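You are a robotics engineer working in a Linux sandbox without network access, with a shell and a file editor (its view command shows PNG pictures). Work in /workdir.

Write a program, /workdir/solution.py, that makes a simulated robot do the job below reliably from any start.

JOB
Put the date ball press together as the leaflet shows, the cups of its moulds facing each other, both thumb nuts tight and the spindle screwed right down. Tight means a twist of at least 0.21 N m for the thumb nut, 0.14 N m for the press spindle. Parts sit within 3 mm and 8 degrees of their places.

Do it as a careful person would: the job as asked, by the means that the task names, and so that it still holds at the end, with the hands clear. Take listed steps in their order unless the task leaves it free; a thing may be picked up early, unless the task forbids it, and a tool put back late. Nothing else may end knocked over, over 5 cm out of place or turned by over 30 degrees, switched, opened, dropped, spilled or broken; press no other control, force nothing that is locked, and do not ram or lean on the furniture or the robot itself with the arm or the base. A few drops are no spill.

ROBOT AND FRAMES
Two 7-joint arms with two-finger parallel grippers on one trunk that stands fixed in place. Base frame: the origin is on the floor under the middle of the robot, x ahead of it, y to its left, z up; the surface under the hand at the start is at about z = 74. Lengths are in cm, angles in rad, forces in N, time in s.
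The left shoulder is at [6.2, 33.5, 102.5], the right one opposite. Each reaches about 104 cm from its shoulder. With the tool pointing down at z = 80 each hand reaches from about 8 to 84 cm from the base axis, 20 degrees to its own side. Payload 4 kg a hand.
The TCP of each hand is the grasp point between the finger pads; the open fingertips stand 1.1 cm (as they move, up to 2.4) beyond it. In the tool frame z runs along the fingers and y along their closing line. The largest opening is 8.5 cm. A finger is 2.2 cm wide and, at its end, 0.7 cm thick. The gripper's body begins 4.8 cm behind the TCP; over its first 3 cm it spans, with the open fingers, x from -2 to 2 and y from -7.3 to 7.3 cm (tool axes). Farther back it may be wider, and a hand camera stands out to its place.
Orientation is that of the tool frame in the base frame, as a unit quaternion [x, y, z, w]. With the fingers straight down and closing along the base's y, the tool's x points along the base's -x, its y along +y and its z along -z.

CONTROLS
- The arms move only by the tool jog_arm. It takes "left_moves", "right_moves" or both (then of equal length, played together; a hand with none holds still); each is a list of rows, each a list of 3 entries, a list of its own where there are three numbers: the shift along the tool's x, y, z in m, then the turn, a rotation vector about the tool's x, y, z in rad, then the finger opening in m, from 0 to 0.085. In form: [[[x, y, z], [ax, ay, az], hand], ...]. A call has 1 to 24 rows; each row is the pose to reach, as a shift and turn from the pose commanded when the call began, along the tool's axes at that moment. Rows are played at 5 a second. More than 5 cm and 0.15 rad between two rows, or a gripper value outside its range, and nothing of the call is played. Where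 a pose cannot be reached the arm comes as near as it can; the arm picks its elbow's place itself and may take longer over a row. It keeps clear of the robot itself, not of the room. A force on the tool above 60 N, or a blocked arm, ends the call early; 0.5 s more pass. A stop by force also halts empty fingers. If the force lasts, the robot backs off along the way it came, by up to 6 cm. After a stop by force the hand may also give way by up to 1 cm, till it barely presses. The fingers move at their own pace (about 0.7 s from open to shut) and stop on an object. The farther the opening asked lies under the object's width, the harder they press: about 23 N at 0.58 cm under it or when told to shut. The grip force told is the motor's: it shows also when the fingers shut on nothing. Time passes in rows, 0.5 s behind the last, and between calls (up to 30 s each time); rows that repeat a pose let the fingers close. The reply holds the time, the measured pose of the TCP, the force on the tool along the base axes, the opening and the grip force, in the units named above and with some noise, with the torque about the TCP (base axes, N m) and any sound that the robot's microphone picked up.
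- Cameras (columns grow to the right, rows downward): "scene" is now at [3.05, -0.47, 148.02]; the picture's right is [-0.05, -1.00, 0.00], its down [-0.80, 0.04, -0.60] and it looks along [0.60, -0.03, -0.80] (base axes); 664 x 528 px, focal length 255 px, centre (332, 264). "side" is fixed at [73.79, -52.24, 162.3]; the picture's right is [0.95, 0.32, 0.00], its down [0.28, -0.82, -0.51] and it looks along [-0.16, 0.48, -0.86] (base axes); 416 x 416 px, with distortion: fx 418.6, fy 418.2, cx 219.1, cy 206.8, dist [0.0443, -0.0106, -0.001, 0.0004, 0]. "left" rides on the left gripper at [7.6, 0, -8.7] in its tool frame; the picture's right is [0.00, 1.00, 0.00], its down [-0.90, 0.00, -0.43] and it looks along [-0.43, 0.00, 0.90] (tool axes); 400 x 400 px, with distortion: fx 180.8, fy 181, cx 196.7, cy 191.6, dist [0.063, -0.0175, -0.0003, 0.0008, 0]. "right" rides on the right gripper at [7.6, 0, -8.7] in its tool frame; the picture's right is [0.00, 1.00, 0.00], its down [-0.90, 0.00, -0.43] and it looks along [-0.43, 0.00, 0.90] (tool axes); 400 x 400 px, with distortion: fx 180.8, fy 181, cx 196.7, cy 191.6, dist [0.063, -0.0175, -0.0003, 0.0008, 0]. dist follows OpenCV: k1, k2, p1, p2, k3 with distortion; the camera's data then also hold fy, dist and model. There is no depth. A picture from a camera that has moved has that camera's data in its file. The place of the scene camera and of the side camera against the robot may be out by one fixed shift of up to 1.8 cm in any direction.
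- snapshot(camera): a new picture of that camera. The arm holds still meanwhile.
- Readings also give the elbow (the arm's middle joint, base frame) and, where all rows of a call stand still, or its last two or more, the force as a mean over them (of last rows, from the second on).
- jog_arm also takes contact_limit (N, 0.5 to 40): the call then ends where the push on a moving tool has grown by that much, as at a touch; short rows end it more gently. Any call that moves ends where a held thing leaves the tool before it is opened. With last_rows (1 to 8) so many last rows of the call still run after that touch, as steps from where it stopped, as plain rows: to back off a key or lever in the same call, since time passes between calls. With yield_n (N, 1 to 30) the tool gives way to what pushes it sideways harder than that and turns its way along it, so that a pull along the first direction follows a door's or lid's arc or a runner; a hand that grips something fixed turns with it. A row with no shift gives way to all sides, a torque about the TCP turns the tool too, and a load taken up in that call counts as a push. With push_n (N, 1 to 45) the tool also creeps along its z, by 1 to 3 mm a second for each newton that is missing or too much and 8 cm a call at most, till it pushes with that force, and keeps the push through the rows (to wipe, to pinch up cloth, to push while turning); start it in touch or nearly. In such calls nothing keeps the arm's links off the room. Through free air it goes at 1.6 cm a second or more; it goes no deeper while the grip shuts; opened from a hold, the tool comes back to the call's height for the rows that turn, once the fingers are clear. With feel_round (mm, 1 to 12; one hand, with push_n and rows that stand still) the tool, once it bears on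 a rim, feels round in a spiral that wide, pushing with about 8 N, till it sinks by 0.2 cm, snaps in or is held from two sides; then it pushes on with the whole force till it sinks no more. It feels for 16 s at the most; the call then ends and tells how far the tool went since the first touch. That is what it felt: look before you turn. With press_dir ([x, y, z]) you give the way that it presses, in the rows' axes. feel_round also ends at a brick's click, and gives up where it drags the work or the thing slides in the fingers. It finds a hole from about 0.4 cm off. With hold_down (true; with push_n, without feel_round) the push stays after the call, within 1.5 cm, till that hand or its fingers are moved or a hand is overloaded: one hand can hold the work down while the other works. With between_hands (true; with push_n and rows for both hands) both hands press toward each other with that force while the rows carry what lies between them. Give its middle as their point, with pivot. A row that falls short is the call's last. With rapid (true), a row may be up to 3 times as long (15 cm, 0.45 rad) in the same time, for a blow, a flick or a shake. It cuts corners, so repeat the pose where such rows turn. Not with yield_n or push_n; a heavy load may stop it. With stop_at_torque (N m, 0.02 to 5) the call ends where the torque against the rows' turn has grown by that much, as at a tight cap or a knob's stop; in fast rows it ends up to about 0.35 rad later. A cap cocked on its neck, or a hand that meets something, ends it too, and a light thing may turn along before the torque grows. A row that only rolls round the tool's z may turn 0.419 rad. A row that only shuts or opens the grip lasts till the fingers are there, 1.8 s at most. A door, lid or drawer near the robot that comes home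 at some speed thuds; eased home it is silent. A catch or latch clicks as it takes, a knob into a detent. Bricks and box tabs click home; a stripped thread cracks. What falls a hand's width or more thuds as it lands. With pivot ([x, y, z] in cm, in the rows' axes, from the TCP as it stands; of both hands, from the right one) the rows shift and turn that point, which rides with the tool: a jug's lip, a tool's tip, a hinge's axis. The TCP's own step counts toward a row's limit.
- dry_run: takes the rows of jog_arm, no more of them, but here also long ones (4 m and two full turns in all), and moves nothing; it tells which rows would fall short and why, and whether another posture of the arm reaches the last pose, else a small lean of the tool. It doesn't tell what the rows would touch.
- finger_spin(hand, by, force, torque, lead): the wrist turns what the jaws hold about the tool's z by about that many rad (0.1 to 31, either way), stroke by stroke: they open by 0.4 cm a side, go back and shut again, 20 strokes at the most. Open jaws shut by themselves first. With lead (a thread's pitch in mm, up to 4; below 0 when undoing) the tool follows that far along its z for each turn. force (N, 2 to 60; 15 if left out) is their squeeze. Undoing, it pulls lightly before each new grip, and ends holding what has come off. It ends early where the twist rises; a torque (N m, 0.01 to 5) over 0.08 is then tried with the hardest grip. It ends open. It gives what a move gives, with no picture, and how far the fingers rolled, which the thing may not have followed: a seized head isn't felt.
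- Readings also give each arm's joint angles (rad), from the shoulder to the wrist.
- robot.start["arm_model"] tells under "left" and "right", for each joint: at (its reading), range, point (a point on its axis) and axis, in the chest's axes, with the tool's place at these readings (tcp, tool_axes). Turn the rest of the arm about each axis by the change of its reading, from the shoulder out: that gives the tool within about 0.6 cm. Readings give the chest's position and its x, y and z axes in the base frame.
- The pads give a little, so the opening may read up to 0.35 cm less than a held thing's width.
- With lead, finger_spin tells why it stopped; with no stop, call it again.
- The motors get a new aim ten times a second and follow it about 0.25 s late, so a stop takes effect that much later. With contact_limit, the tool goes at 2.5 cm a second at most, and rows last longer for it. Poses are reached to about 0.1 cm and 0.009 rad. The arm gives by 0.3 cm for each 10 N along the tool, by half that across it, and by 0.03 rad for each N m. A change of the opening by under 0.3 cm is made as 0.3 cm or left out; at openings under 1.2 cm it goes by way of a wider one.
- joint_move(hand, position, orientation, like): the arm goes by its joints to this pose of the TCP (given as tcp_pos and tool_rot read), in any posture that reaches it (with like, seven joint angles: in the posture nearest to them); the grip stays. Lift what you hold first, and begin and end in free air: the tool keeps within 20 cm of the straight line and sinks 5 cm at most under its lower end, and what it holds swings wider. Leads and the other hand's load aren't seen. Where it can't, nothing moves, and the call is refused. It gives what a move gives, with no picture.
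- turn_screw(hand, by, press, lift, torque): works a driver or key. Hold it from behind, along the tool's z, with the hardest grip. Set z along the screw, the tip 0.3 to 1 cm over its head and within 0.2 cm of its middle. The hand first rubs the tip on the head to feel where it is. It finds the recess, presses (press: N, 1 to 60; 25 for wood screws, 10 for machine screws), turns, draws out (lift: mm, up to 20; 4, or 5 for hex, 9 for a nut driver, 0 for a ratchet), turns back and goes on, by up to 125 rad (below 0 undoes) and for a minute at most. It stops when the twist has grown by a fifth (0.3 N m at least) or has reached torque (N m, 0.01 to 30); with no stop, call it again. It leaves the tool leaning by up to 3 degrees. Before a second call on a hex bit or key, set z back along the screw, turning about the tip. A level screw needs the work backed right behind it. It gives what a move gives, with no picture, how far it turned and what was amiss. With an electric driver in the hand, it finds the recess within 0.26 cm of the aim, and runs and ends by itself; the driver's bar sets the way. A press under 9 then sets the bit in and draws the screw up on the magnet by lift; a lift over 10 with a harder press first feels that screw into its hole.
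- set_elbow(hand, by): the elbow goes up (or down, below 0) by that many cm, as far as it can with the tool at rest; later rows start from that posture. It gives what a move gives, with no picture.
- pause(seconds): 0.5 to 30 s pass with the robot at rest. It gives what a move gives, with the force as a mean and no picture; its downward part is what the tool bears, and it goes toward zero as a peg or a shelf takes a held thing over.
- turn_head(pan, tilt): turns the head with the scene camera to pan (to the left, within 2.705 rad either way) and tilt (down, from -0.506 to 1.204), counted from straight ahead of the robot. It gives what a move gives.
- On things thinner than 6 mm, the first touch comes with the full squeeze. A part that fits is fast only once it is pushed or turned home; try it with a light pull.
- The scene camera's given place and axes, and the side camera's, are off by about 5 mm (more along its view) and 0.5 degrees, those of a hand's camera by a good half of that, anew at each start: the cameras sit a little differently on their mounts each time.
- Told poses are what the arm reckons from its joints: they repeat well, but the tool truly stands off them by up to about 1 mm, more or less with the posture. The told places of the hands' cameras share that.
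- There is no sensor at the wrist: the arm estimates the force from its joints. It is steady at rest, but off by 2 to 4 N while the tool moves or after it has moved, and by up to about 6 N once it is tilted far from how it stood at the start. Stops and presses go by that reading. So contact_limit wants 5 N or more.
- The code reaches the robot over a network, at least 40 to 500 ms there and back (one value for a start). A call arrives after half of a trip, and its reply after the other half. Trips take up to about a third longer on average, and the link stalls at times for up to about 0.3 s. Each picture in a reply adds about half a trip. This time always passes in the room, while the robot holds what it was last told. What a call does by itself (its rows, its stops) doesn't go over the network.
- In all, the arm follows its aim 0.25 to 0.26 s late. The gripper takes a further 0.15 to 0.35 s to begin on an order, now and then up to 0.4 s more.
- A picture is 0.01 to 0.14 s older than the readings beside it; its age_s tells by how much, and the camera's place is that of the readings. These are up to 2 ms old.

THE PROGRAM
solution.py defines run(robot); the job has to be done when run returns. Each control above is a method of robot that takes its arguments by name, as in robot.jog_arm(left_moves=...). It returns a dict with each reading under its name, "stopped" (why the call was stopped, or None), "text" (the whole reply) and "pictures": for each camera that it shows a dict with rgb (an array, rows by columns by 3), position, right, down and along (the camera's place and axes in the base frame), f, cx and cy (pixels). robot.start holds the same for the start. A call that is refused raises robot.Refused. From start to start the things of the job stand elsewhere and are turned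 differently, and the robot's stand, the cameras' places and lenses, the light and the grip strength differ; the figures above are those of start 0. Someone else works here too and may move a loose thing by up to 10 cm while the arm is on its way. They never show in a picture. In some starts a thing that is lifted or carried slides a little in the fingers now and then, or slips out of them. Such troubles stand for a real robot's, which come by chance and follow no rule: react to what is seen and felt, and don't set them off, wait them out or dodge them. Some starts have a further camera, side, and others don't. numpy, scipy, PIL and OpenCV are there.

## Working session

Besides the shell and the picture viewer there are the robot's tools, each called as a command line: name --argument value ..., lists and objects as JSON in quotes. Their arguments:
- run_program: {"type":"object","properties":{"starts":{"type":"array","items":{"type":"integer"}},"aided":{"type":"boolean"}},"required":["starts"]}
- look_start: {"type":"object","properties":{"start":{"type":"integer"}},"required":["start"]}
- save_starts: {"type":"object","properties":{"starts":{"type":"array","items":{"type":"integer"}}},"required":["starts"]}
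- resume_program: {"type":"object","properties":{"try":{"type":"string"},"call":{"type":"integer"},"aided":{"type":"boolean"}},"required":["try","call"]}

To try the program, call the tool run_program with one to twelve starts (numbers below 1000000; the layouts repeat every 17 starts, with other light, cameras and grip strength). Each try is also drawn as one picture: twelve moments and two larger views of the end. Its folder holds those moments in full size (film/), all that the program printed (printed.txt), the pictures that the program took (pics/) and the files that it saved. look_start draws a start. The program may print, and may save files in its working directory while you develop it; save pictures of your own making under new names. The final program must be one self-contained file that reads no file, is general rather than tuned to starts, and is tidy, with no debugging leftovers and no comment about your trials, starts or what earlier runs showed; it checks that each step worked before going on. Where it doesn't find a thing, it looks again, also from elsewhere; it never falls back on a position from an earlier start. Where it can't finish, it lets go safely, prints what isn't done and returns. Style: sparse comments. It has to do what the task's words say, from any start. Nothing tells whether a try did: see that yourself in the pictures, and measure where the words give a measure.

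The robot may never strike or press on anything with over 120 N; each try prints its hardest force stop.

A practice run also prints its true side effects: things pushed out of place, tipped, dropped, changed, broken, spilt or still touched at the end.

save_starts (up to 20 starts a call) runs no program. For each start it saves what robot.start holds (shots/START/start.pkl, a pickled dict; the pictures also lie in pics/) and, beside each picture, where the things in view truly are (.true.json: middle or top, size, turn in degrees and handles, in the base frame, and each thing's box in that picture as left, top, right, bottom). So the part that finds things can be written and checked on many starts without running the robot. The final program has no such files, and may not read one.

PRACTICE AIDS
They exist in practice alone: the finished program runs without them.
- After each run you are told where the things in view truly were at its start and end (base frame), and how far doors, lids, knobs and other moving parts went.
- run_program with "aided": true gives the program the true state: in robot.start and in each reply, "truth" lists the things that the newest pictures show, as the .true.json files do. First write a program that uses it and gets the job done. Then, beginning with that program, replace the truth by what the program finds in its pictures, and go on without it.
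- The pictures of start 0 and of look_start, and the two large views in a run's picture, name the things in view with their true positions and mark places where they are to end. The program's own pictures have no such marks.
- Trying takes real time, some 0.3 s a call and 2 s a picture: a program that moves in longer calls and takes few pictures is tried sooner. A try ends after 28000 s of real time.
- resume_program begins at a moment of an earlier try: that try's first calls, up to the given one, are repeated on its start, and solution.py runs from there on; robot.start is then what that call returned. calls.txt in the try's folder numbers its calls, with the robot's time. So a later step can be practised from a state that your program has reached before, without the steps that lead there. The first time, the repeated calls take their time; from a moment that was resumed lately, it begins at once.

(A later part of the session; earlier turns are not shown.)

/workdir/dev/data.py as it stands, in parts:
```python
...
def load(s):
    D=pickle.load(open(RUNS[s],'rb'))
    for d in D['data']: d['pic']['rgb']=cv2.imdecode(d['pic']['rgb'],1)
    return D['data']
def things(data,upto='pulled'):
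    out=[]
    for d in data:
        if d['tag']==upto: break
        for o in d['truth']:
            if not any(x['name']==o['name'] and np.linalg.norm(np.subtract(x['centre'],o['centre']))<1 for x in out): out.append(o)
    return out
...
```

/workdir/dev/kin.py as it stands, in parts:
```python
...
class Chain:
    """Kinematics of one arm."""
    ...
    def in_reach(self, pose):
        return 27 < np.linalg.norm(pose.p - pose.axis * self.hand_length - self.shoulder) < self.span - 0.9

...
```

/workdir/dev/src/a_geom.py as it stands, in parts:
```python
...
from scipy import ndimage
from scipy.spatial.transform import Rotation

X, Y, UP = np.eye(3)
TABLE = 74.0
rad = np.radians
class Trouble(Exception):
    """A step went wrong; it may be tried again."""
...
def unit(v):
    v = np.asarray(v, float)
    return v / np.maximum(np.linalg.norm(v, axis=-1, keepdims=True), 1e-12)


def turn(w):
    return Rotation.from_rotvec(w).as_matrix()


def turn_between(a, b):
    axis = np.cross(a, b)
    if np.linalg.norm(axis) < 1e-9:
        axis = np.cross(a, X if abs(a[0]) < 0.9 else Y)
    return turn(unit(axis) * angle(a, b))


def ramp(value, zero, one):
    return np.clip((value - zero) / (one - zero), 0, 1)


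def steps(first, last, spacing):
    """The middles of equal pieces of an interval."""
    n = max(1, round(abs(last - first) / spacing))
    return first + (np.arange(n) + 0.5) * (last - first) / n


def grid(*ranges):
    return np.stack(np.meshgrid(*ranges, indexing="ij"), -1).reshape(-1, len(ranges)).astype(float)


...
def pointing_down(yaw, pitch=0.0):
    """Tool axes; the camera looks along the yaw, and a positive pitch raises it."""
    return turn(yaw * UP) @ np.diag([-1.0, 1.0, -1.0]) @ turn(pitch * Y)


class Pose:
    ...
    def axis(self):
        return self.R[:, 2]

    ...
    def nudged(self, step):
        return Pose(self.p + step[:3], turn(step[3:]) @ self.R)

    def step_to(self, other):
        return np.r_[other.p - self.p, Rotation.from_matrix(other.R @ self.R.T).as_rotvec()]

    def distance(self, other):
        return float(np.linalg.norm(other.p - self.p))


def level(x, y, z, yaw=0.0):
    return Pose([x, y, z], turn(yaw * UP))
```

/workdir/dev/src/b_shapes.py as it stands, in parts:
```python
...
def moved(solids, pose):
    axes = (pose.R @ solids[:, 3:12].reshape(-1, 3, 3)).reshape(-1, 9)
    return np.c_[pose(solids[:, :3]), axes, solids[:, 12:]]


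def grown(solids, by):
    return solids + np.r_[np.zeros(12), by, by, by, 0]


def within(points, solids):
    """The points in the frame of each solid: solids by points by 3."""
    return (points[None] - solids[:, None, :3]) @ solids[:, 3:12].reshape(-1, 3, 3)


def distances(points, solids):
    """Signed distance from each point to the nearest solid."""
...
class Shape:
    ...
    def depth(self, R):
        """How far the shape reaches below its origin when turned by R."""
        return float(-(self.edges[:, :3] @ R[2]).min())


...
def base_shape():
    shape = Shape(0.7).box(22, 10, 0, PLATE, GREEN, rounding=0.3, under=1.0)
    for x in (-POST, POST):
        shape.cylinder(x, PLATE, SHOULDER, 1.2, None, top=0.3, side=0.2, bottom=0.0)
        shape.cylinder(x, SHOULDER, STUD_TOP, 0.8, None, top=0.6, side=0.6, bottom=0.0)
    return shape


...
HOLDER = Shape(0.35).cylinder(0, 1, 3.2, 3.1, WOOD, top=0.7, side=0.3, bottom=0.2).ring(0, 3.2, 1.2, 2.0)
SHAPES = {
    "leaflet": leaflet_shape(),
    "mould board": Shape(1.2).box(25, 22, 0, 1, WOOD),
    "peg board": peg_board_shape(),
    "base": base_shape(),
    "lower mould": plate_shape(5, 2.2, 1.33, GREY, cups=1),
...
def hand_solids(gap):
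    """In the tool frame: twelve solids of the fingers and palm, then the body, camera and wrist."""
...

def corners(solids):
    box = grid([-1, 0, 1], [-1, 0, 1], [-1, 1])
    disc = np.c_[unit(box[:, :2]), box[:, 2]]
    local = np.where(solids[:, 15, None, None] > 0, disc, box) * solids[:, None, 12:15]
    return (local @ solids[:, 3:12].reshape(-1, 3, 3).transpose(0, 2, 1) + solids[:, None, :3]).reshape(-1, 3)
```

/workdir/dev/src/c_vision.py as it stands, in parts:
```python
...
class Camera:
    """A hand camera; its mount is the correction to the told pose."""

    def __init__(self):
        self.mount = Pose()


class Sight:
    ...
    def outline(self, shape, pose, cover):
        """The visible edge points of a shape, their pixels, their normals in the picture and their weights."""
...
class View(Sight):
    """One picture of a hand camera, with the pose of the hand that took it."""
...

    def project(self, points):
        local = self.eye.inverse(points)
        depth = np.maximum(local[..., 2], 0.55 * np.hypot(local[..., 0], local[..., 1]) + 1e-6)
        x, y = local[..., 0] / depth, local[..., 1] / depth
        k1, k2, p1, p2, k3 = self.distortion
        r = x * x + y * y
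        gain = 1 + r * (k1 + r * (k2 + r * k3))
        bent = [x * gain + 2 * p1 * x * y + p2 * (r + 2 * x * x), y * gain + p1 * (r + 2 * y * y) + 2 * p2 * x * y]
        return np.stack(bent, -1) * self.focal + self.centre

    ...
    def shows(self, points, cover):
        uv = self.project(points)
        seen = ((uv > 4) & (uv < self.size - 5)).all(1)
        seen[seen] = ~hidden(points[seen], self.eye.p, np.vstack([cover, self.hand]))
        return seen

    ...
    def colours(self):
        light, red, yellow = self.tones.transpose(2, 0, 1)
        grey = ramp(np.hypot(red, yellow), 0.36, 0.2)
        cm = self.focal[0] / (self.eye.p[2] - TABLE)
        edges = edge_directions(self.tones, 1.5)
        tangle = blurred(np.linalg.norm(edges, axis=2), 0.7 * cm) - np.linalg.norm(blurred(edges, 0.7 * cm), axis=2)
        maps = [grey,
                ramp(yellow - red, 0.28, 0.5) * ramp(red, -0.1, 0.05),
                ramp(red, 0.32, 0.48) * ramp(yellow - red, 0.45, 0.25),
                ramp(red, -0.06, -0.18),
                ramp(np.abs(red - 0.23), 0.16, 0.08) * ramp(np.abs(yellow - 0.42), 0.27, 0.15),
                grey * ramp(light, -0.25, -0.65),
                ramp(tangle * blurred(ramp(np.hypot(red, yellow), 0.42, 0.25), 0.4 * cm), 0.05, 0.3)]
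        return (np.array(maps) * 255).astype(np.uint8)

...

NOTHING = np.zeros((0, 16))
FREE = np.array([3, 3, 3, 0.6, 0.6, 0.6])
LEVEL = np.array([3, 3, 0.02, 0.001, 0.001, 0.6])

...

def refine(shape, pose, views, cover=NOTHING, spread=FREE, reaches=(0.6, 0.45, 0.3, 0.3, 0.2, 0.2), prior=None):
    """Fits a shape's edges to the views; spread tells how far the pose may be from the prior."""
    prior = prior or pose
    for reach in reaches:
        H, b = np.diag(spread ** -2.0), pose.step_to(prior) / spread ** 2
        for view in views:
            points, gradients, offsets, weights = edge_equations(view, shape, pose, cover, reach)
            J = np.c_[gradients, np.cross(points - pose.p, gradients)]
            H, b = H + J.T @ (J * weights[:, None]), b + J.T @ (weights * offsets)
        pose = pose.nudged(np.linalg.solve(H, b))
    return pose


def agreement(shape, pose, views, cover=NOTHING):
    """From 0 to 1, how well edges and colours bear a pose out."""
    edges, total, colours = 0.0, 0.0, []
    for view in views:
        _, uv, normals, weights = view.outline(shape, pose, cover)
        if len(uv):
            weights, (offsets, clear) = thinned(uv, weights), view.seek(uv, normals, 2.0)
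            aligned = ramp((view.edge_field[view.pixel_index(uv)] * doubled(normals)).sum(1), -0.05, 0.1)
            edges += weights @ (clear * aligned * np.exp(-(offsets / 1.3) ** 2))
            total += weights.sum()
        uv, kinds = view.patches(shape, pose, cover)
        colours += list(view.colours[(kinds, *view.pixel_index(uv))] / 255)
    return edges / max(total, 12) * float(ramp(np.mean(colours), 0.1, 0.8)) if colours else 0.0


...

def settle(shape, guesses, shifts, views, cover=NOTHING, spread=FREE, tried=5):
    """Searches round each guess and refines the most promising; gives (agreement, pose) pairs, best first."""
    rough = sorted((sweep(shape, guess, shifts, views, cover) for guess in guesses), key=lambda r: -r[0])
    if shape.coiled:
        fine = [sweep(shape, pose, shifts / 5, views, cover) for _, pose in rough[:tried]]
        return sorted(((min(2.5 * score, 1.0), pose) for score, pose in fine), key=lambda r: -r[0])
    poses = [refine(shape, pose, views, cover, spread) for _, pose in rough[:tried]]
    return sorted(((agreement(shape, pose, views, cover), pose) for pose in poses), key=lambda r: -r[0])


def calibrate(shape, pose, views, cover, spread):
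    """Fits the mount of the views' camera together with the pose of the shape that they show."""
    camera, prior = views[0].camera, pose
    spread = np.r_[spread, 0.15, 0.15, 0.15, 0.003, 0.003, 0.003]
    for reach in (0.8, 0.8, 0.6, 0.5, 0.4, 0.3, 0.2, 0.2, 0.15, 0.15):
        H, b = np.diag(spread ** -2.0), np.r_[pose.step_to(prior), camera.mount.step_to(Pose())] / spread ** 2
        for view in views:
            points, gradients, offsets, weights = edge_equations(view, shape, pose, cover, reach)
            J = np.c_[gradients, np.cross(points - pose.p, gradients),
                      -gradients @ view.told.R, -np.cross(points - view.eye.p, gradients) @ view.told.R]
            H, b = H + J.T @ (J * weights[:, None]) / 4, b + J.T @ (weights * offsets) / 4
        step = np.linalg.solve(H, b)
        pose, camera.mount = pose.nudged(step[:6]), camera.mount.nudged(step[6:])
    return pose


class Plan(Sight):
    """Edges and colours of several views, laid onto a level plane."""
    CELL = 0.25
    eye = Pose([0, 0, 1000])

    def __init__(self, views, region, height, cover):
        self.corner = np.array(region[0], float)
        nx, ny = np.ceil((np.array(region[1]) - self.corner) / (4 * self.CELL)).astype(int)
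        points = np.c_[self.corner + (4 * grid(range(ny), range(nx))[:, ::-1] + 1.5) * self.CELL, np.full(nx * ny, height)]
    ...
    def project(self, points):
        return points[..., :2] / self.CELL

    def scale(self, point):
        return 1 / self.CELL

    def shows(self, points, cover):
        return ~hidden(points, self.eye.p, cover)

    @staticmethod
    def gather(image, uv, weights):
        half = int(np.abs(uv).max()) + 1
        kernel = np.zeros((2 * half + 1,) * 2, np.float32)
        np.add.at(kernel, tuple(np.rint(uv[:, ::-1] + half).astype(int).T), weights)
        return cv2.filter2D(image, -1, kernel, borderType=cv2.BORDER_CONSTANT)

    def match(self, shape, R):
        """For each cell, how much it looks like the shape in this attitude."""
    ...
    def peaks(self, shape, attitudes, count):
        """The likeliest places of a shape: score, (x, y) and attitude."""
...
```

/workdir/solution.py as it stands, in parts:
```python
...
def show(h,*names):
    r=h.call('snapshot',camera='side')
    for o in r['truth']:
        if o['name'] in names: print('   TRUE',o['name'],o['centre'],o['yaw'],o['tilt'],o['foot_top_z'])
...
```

View /workdir/tmp/spi.png

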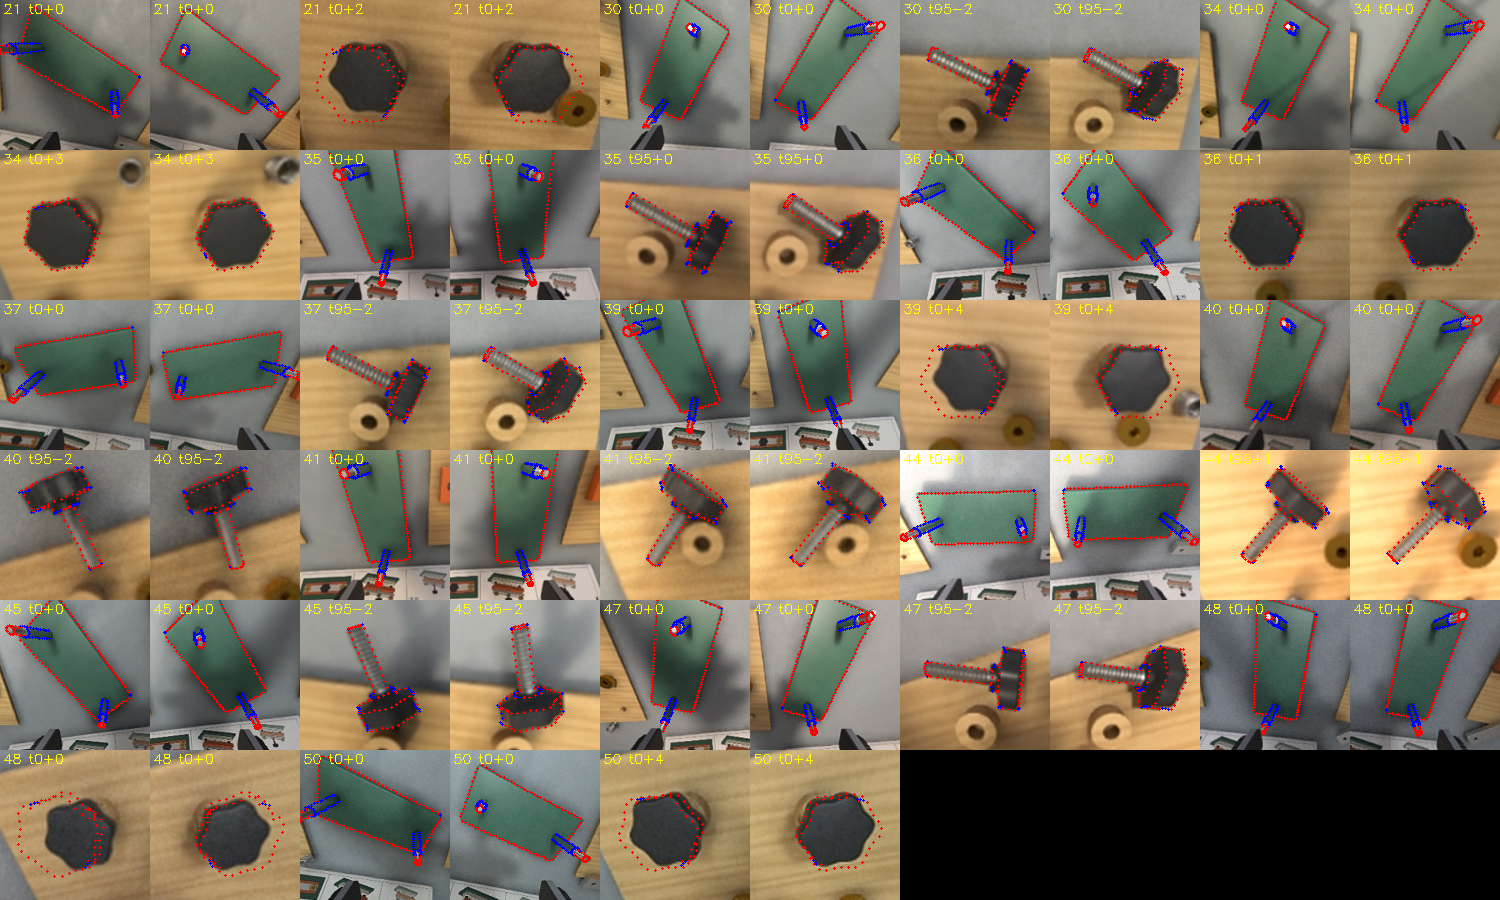

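```bash
cd /workdir/dev
python - <<'EOF'
p='src/b_shapes.py'; s=open(p).read()
s=s.replace("return float(-(self.edges[:, :3] @ R[2]).min())","return float(-(np.vstack([self.edges[:, :3], corners(self.solids)]) @ R[2]).min())")
a=s.index('def corners'); cor=s[a:]; s=s[:a].rstrip()+'\n'
s=s.replace('def within(',cor.rstrip()+'\n\n\ndef within(')
s=s.replace('''    "base": base_shape(),''','''    "holder": HOLDER,
    "base": base_shape(),''')
open(p,'w').write(s)

p='src/c_vision.py'; s=open(p).read()
s=s.replace('''NOTHING = np.zeros((0, 16))
FREE = np.array([3, 3, 3, 0.6, 0.6, 0.6])
LEVEL = np.array([3, 3, 0.02, 0.001, 0.001, 0.6])''','''def trust(spread, axes=np.eye(3)):
    """The weight of a prior pose that may be off by these shifts along the axes and turns about them."""
    both = np.kron(np.eye(2), axes)
    return both @ np.diag(np.asarray(spread, float) ** -2) @ both.T


NOTHING = np.zeros((0, 16))
FREE = trust([3, 3, 3, 0.6, 0.6, 0.6])
LEVEL = trust([3, 3, 0.02, 0.001, 0.001, 0.6])''')
a=s.index('def refine('); b=s.index('        for view in views:',a)
s=s[:a]+'''def refine(shape, pose, views, cover, stiffness):
    """Fits a shape's edges to the views, held near the given pose by the stiffness."""
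    prior = pose
    for reach in (0.6, 0.45, 0.3, 0.3, 0.2, 0.2):
        H, b = stiffness, stiffness @ pose.step_to(prior)
'''+s[b:]
s=s.replace("cover=NOTHING, spread=FREE, tried=5):","cover, stiffness, tried=5):").replace("refine(shape, pose, views, cover, spread) for","refine(shape, pose, views, cover, stiffness) for")
s=s.replace("def agreement(shape, pose, views, cover=NOTHING):","def agreement(shape, pose, views, cover):")
a=s.index('def calibrate('); b=s.index('        for view in views:',a)
s=s[:a]+'''def calibrate(shape, pose, views, cover):
    """Fits the mount of the views' camera together with the pose of the level shape that they show."""
    camera, prior = views[0].camera, pose
    stiffness = block_diag(LEVEL / 9, trust([0.2, 0.2, 0.2, 0.004, 0.004, 0.004]))
    for reach in (0.8, 0.8, 0.6, 0.5, 0.4, 0.3, 0.2, 0.2, 0.15, 0.15):
        H, b = stiffness, stiffness @ np.r_[pose.step_to(prior), camera.mount.step_to(Pose())]
'''+s[b:]
a=s.index('class Plan(Sight):'); b=s.index('    def __init__',a); c=s.index('    def project(self',b); d=s.index('    @staticmethod',c)
s=s[:a]+'''class Overhead(Sight):
    CELL = 0.25
    eye = Pose([0, 0, 1000])

'''+s[c:d].rstrip()+'''


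class Plan(Overhead):
    """Edges and colours of several views, laid onto a level plane."""

'''+s[b:c]+s[d:]
open(p,'w').write(s)
p='src/a_geom.py'; s=open(p).read()
s=s.replace("from scipy.spatial","from scipy.linalg import block_diag\nfrom scipy.spatial")
open(p,'w').write(s)
p='src/c_vision.py'; s=open(p).read()
s=s.replace("ramp(np.abs(red - 0.23), 0.16, 0.08) * ramp(np.abs(yellow - 0.42), 0.27, 0.15)","ramp(red + yellow, 0.22, 0.4) * ramp(np.abs(red - 0.19), 0.24, 0.15)")
open(p,'w').write(s)
EOF
cat > src/d_scene.py <<'EOF'


# ---------------------------------------------------------------- the things on the table

PLATES = ("lower mould", "upper mould", "bar")
BOARDS = ("mould board", "peg board")
LOOSE = PLATES + ("spindle", "nut", "spring")
WORK_AREA = ((34, -58), (90, 58))


def spun(R, first, last, spacing):
    return [turn(rad(yaw) * UP) @ R for yaw in np.arange(first, last, spacing)]


def tipped(degrees, about=Y):
    return turn(rad(degrees) * about)


def square(half, spacing, heights=(0,)):
    return grid(steps(-half, half, spacing), steps(-half, half, spacing), heights)


def rests(kind, upset):
    """The ways a thing may lie, each at all its yaws; upset adds those that only a fall brings about."""
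    if kind in BOARDS:
        return [spun(np.eye(3), -32, 33, 4)]
    if kind == "spindle":
        return [spun(np.eye(3), 0, 60, 20), spun(tipped(93), 0, 360, 12)] + [spun(tipped(180), 0, 60, 20)] * upset
    if kind in ("nut", "spring"):
        return [[np.eye(3)] + spun(tipped(90), 0, 180, 30)]
    ways = [spun(np.eye(3), 0, 180, 5)]
    if upset and kind in PLATES:
        ways += [spun(tipped(90, X), 0, 360, 5), spun(tipped(180, X), 0, 180, 5)]
    return ways


def attitudes(kind, R):
    """Steady and leaning attitudes to try for a thing that looks like R from above."""
    if kind == "spring":
        return [np.eye(3)] + spun(tipped(90), 0, 180, 6), spun(tipped(30), 0, 360, 36) + spun(tipped(62), 0, 360, 24)
    if kind == "nut":
        leaning = [M for t in (18, 36, 54, 72, 115, 140, 162) for M in spun(tipped(t), 0, 360, 24 / np.sin(rad(t)))]
        return [np.eye(3), tipped(180)] + spun(tipped(90), 0, 360, 18), leaning
    if kind == "spindle":
        steady = [R @ turn(phase * UP) for phase in (0, 0.35, 0.7)]
        return steady, [turn(lean * np.cross(UP, R[:, 2])) @ M for lean in (-0.3, 0, 0.2) for M in steady]
    if kind in PLATES:
        return [R], [R @ tipped(roll, X) @ tipped(pitch) for roll, pitch in grid([-16, 0, 16], [-6, 0, 6])]
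    return [R], []


class Thing:
    def __init__(self, kind, pose=Pose()):
        self.kind, self.pose, self.shape = kind, pose, SHAPES[kind]
        self.upset = False

    @property
    def solids(self):
        return moved(self.shape.solids, self.pose)

    @property
    def points(self):
        return self.pose(self.shape.edges[:, :3])

    def resting(self, xy, R, floor):
        return Pose([*xy[:2], floor + self.shape.depth(R)], R)


class Scene:
    def __init__(self):
        self.things = []

    def all(self, *kinds):
        return [thing for thing in self.things if thing.kind in kinds]

    def others(self, *but):
        return [thing for thing in self.things if thing not in but]

    def solids(self, *but):
        return np.vstack([NOTHING] + [thing.solids for thing in self.others(*but)])

    def cover(self, *but):
        return grown(self.solids(*but), -0.1)

    def room(self, solids, *but):
        """How far some solids keep from the table and the boards, and how far from the other things."""
        points = corners(solids)
        low, high, gaps = points.min(0) - 3, points.max(0) + 3, [points[:, 2].min() - TABLE, 3.0]
        for thing in self.others(*but):
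            theirs = thing.points
            if (theirs.min(0) < high).all() and (theirs.max(0) > low).all():
                theirs = theirs[((theirs > low) & (theirs < high)).all(1)]
                gap = min(distances(points, thing.solids).min(), distances(theirs, solids).min(initial=3))
                gaps[thing.kind not in BOARDS] = min(gaps[thing.kind not in BOARDS], gap)
        return gaps

    def floors(self, point, *but):
        """The heights of the broad surfaces at and round a point."""
        solids, heights = self.solids(*but, *self.all("leaflet")), np.arange(TABLE + 0.05, TABLE + 13, 0.1)
        columns = grid(point[0] + 0.7 * np.arange(-1, 2), point[1] + 0.7 * np.arange(-1, 2), heights)
        inside = distances(columns, solids[solids[:, 15] == 0]).reshape(9, -1) < 0
        return set(np.round(np.where(inside, heights + 0.05, TABLE).max(1), 1))

    def candidates(self, thing, views, region, count, floor=TABLE + 0.5):
        """Scores and rough poses of what looks like the thing from above, likeliest first."""
        solids, found = self.solids(thing), []
        tops = corners(solids).reshape(len(solids), 18, 3)[..., 2].max(1, initial=0)
        for ways in rests(thing.kind, thing.upset):
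            top = np.median(Overhead().outline(thing.shape, thing.resting([0, 0], ways[0], floor), NOTHING)[0][:, 2])
            plan = Plan(views, region, top, grown(solids[tops > floor + 0.9], 0.45))
            found += [(score, thing.resting(xy, R, floor)) for score, xy, R in plan.peaks(thing.shape, ways, count)]
        return sorted(found, key=lambda f: -f[0])[:count]

    def fit(self, thing, pose, views):
        """The agreement and the exact pose of a thing that is about at this pose."""
        shape, cover = thing.shape, self.cover(thing)
        views = sorted(views, key=lambda v: v.eye.distance(pose) + 50 * ~v.shows(pose.p[None] + UP, NOTHING)[0])[:4]
        if thing.kind not in LOOSE:
            return settle(shape, [level(*pose.p[:2], TABLE, pose.yaw)], square(1.5, 0.25), views, cover, LEVEL)[0]
        floors = self.floors(pose.p, thing) if self.all(*BOARDS) else {TABLE, TABLE + 1}
        steady, leaning = attitudes(thing.kind, pose.R)
        guesses = [thing.resting(pose.p, R, floor) for R in steady for floor in floors]
        fits = settle(shape, guesses, square(1.5, 0.25), views, cover, LEVEL)
        guesses = [thing.resting(pose.p, R, min(floors)) for R in leaning]
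        for quality, fitted in settle(shape, guesses, square(1.5, 0.25, (0, 0.5, 1)), views, cover, FREE):
            points = fitted(shape.edges[:, :3])
            propped = distances(points[points[:, 2] > points[:, 2].min() + 0.6], cover).min(initial=1) < 0.5
            likely = propped or thing.kind not in ("nut", "spring")
            fits.append((quality * (0.92 - 0.1 * shape.coiled if likely else 0.7), fitted))
        return max(fits, key=lambda f: f[0])

    def search(self, thing, views, region, count=1, floor=TABLE + 0.5):
        """The best finds as agreement and pose, at least 2 cm apart."""
        rough, found = self.candidates(thing, views, region, count + 2, floor), []
        fits = [(score, *self.fit(thing, pose, views)) for score, pose in rough if score > 0.6 * rough[:count][-1][0]]
        for _, quality, pose in sorted(fits, key=lambda f: -f[0] ** (2 if thing.shape.coiled else 0.5) * f[1]):
            if all(pose.distance(other) > 2 for _, other in found):
                found.append((quality, pose))
        return found[:count]

    def take_stock(self, views):
        """Finds everything, the large things first, so that they explain their part of the pictures."""
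        guesses = [level(x, y, TABLE, rad(yaw)) for x, y, yaw in grid(range(74, 95, 5), range(-25, 26, 5), (-7, 0, 7))]
        self.things = [Thing("leaflet", settle(SHAPES["leaflet"], guesses, square(2.5, 0.5), views, NOTHING, LEVEL)[0][1])]
        for kind, count in ("base", 1), ("upper mould", 1), ("lower mould", 1), ("bar", 1), ("spindle", 1), ("nut", 2):
            self.things += [Thing(kind, pose) for _, pose in self.search(Thing(kind), views, WORK_AREA, count)]
        first, second = (self.search(Thing(kind), views, WORK_AREA, 3) for kind in BOARDS)
        pairs = [(p + q, a, b) for p, a in first for q, b in second if a.distance(b) > 17]
        if pairs:
            self.things += map(Thing, BOARDS, max(pairs, key=lambda pair: pair[0])[1:])
        self.things += [Thing("spring", pose) for _, pose in self.candidates(Thing("spring"), views, WORK_AREA, 2)]

    def refresh(self, views, but):
        """Corrects the poses of the large things that these views show."""
        for thing in self.others(but, *self.all(*LOOSE)):
            cover = self.cover(thing)
            if min(view.shows(thing.points, cover).mean() for view in views) > 0.3:
                quality, pose = self.fit(thing, thing.pose, views)
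                if quality > 0.4:
                    thing.pose = pose
EOF
(echo; echo; echo "# ---------------------------------------------------------------- the arms"; echo; cat kin.py) > src/e_arm.py
cat >> src/e_arm.py <<'EOF'


class Link:
    """Passes calls to the robot and keeps the latest readings."""

    def __init__(self, robot):
        self.robot, self.readings = robot, dict(robot.start)

    def __call__(self, control, **arguments):
        try:
            reply = getattr(self.robot, control)(**arguments)
        except self.robot.Refused as refusal:
            raise Trouble(f"{control} was refused: {refusal}") from refusal
        self.readings.update(reply)
        return reply


WIDTHS = {"lower mould": 5.0, "upper mould": 5.0, "bar": 3.0, "spindle": 4.4, "nut": 2.8, "spring": 1.8}
CRUISE = 93.0


class Arm:
    def __init__(self, link, side, scene):
        self.link, self.side, self.scene, self.sign = link, side, scene, 1 if side == "left" else -1
        chest = Pose(link.readings["chest position"], np.array(link.readings["chest axes"]).T)
        self.chain, self.camera = Chain(link.readings["arm_model"][side], chest), Camera()
        self.opening = 8.5
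        self.load, self.hold, self.held_gap = None, None, 0.0

    def reading(self, name):
        return self.link.readings[f"{self.side}_{name}"]

    @property
    def pose(self):
        return Pose(self.reading("tcp_pos"), Rotation.from_quat(self.reading("tool_rot")).as_matrix())

    @property
    def gap(self):
        return self.reading("finger_gap")

    @property
    def joints(self):
        return np.array(self.reading("joint angles"))

    @property
    def carried(self):
        return self.pose @ self.hold

    def body(self, pose):
        solids = hand_solids(round(max(self.gap, self.opening), 1))
        return moved(np.vstack([solids, moved(self.load.shape.solids, self.hold)]) if self.load else solids, pose)

    def act(self, control, **arguments):
        """Makes a call and notices if the load has got away."""
        reply = self.link(control, **arguments)
        if self.load and self.opening == 0 and ("left the tool" in (reply["stopped"] or "") or self.gap < 0.5 * self.held_gap):
            thing = self.let_go()
            thing.pose, thing.upset = thing.resting(thing.pose.p, thing.pose.R, TABLE), True
            raise Trouble(f"the {thing.kind} slipped out of the fingers")
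        return reply

    def jog(self, shifts, **options):
        """Plays shifts and turns, given along the base axes."""
        R = self.pose.R
        rows = [[(s[:3] @ R / 100).tolist(), (s[3:] @ R).tolist(), self.opening / 100] for s in np.asarray(shifts, float)]
        return self.act("jog_arm", **{f"{self.side}_moves": rows}, **options)

    def stand(self, rows=2, **options):
        return self.jog(np.zeros((rows, 6)), **options)

    def glide(self, goal, stride=3.5, limit=None):
        """Goes straight to a pose; with a limit (N) it stops at a touch, and tells so."""
        step = self.pose.step_to(goal)
        n = min(int(max(np.linalg.norm(step[:3]) / stride, np.linalg.norm(step[3:]) / 0.13)) + 1, 22)
        shares = np.minimum(np.arange(1, n + 3) / n, 1)
        stopped = self.jog(shares[:, None] * step, **({"contact_limit": limit} if limit else {}))["stopped"]
        if stopped and not limit:
            raise Trouble(f"the {self.side} arm was stopped: {stopped}")
        rest = self.pose.step_to(goal)
        if not stopped and (np.linalg.norm(rest[:3]) > 1.5 or np.linalg.norm(rest[3:]) > 0.1):
            raise Trouble(f"the {self.side} arm fell short")
        return bool(stopped)

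    def adjust(self, goal):
        for _ in range(3):
            if np.abs(self.pose.step_to(goal) * [1, 1, 0.3, 8, 8, 8]).max() > 0.04:
                self.glide(goal, 1.0)

    def way_up(self, pose, margin=0.0):
        """Poses that lead from this one to where the hand and its load pass over everything."""
        rise = max(CRUISE + margin - corners(self.body(pose))[:, 2].min(), 0)
        straight = max((h for h in np.linspace(0, rise, 9) if self.chain.in_reach(pose + (h + 1) * UP)), default=0)
        top, inward = pose + rise * UP, unit((self.chain.shoulder - pose.p) * [1, 1, 0])
        for _ in range(25):
            if top.p[0] > 70 - 2 * margin or not self.chain.in_reach(top + 3 * UP) and top.p[0] > 40:
                top += inward
        return [pose + straight * UP, top]

    def is_clear(self, goal):
        start = self.pose
        step = start.step_to(goal)
        n = int(np.linalg.norm(step[:3]) / 2 + np.linalg.norm(step[3:]) / 0.15) + 2
        rooms = [min(self.scene.room(self.body(start.nudged(step * share)))) for share in np.linspace(0, 1, n)]
        return min(rooms) > min(2.0, rooms[0] - 0.1, rooms[-1] - 0.1)

    def follow(self, route):
        for pose, after in zip(route, route[1:] + [None]):
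            if after is None or self.pose.distance(pose) > 0.5 < pose.distance(after):
                self.glide(pose)

    def travel(self, goal, *then):
        """Goes through free air to a pose, in a posture from which the later poses can be reached."""
        over = self.way_up(self.pose) + self.way_up(goal)[::-1] + [goal]
        for route in [[goal]] * self.is_clear(goal) + [over]:
            if self.joints[1] > 0 and self.chain.follow(self.joints, route + list(then)) > 0.15:
                return self.follow(route)
        top, *down = self.way_up(goal, 4.0)[::-1] + [goal]
        postures = self.chain.postures([top, *down, *then], self.joints)
        if not postures:
            raise Trouble(f"no posture of the {self.side} arm gets there")
        self.follow(self.way_up(self.pose, 4.0))
        stopped = self.act("joint_move", hand=self.side, position=top.p.tolist(), like=postures[0].tolist(),
                           orientation=Rotation.from_matrix(top.R).as_quat().tolist())["stopped"]
        if stopped:
            raise Trouble(f"the {self.side} arm was stopped: {stopped}")
        self.follow(down)

    def can_go(self, goal, *then):
        return bool(self.chain.postures(self.way_up(goal, 4.0)[::-1] + [goal, *then], self.joints))

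    def park(self):
        spot = Pose([36, 42 * self.sign, 102], pointing_down(rad(60) * self.sign))
        if self.pose.distance(spot) > 3:
            self.travel(spot)

    def open(self, opening):
        if abs(opening - self.opening) > 0.05:
            self.opening = opening
            self.stand(1)

    def shut(self):
        self.opening = 0.0
        self.stand(3)
        return self.gap

    def take(self, thing):
        """Notes that the fingers have the thing, which the pads have centred and squared."""
        hold = self.pose.inverse @ thing.pose
        if thing.kind in PLATES:
            normal = max(np.vstack([hold.R.T, -hold.R.T]), key=lambda axis: axis[1])
        else:
            normal = Y - hold.axis * hold.axis[1]
        self.load, self.held_gap = thing, self.gap
        self.hold = Pose(hold.p * [1, 0, 1], turn_between(normal, Y) @ hold.R)
        self.scene.things.remove(thing)

    def let_go(self):
        thing, self.load = self.load, None
        thing.pose = self.carried
        self.scene.things.append(thing)
        return thing

    def look(self):
        """A picture; with a load, its pose in the hand is measured anew."""
        view = View(self.link("snapshot", camera=self.side)["pictures"][self.side], self.camera, self.pose, self.gap)
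        if self.load:
            self.measure_hold(view)
            view.hand = np.vstack([view.hand, grown(moved(self.load.shape.solids, self.carried), 0.25)])
        return view

    def measure_hold(self, view):
        tool, shape, kind = view.tool, self.load.shape, self.load.kind
        pitches = range(-16, 17, 4) if shape.coiled else (-20, -10, -5, 0, 5, 10, 20)
        phases = (0, 0.35, 0.7) if kind == "spindle" else (0,)
        guesses = [tool @ Pose(self.hold.p, tipped(pitch) @ self.hold.R @ turn(phase * UP)) for pitch in pitches for phase in phases]
        shifts = grid(steps(-0.9, 0.9, 0.2), [0], [-0.2, 0, 0.2, 0.4]) @ tool.R.T
        stiffness = trust([0.5, 0.03, 0.05, 0.002, 0.1, 0.004], tool.R)
        quality, pose = settle(shape, guesses, shifts, [view], NOTHING, stiffness)[0]
        if quality < 0.15:
            raise Trouble(f"the {kind} is not seen in the hand as it should be")
        self.hold = tool.inverse @ pose

    def aim_at(self, target, distance, sideways=0.0, yaw=None, pitch=0.0):
        """Goes where the camera has the target in the free half of its picture, and looks."""
        away = target - self.chain.shoulder
        yaw = np.arctan2(away[1], away[0]) + self.sign * 0.4 if yaw is None else yaw
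        for farther, lean in sorted(grid([0, 2, 4, 7, 11], range(0, 51, 10)), key=lambda o: o[0] + o[1] / 6):
            R = pointing_down(yaw, pitch - rad(lean))
            pose = Pose(target - R @ (np.array([7.6, sideways, -8.7]) + unit([-0.22, 0, 1]) * (distance + farther)), R)
            if self.chain.in_reach(pose + 2 * UP) and min(self.scene.room(self.body(pose))) > 2.5 and self.can_go(pose):
                self.travel(pose)
                return self.look()
        raise Trouble(f"the {self.side} camera cannot be brought there")
EOF
```

```text
(no output)
```

```bash
cd /workdir/dev; wc -l src/*; tail -15 src/e_arm.py; python -c "
import glob
exec(''.join(open(f).read() for f in sorted(glob.glob('src/*.py')))); print('ok')"; cat base1.py | head -70
```

```text
  104 src/a_geom.py
  214 src/b_shapes.py
  321 src/c_vision.py
  160 src/d_scene.py
  283 src/e_arm.py
 1082 total
        if quality < 0.15:
            raise Trouble(f"the {kind} is not seen in the hand as it should be")
        self.hold = tool.inverse @ pose

    def aim_at(self, target, distance, sideways=0.0, yaw=None, pitch=0.0):
        """Goes where the camera has the target in the free half of its picture, and looks."""
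        away = target - self.chain.shoulder
        yaw = np.arctan2(away[1], away[0]) + self.sign * 0.4 if yaw is None else yaw
        for farther, lean in sorted(grid([0, 2, 4, 7, 11], range(0, 51, 10)), key=lambda o: o[0] + o[1] / 6):
            R = pointing_down(yaw, pitch - rad(lean))
            pose = Pose(target - R @ (np.array([7.6, sideways, -8.7]) + unit([-0.22, 0, 1]) * (distance + farther)), R)
            if self.chain.in_reach(pose + 2 * UP) and min(self.scene.room(self.body(pose))) > 2.5 and self.can_go(pose):
                self.travel(pose)
                return self.look()
        raise Trouble(f"the {self.side} camera cannot be brought there")
ok
import numpy as np, pickle, os, sys
from scipy.spatial.transform import Rotation as Rot
R0=np.diag([-1.,1,-1])
def Rz(a): return Rot.from_euler('z',a).as_matrix()
def Ry(a): return Rot.from_euler('y',a).as_matrix()
def Rx(a): return Rot.from_euler('x',a).as_matrix()
D=np.radians; QUIET=False
class H:
    def __init__(s,robot):
        s.r=robot; s.last=robot.start; s.gap={'left':.085,'right':.085}; s.log=[]
    def pose(s,h):
        return np.array(s.last[h+'_tcp_pos']),Rot.from_quat(s.last[h+'_tool_rot']).as_matrix()
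    def call(s,name,**k):
        r=getattr(s.r,name)(**k)
        if 'left_tcp_pos' in r: s.last=r
        s.log.append((name,k,r))
        return r
    def go(s,h,p,R=None,gap=None,step=4.5,astep=.14,**k):
        p0,Ra=s.pose(h)
        if R is None: R=Ra
        if gap is not None: s.gap[h]=gap
        d=Ra.T@(np.array(p,float)-p0); w=Rot.from_matrix(Ra.T@R).as_rotvec()
        n=int(max(1,np.ceil(np.linalg.norm(d)/step),np.ceil(np.linalg.norm(w)/astep)))
        m=min(n,24)
        rows=[[(d*(i+1)/n/100).tolist(),(w*(i+1)/n).tolist(),s.gap[h]] for i in range(m)]
        r=s.call('jog_arm',**{h+'_moves':rows},**k)
        if n>m and not r['stopped']: return s.go(h,p,R,gap,step,astep,**k)
        p1,R1=s.pose(h)
        if QUIET and not r['stopped'] and np.abs(p1-p).max()<.3: return r
        print('go',h,np.round(p,2),'err',np.round(p1-p,2),np.round(Rot.from_matrix(R1@R.T).as_rotvec(),3),'stop',r['stopped'],'F',r[h+'_ft_force'],'M',r[h+'_moment'],'t',r['time'])
        return r
    def snap(s,c):
        r=s.call('snapshot',camera=c); return r['pictures'][c]
    def save(s,n='log.pkl'):
        pickle.dump(s.log,open(n,'wb'))
def T(h,name,near=None):
    for n,k,r in [(0,0,h.r.start)]+h.log:
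        for o in r.get('truth',[]):
            if o['name']==name and (near is None or np.linalg.norm(np.array(o['centre'][:2])-near)<3): best=o
    return best
def show(h,*names):
    r=h.call('snapshot',camera='side')
    for o in r['truth']:
        if o['name'] in names: print('   TRUE',o['name'],o['centre'],o['yaw'],o['tilt'],o['foot_top_z'])
def grip(h,s,g,n=3):
    h.gap[s]=g
    r=h.call('jog_arm',**{s+'_moves':[[[0,0,0],[0,0,0],g]]*n})
    print('grip',g,r[s+'_finger_gap'],r[s+'_gripper_force'],r[s+'_ft_force'],r['stopped'])
```

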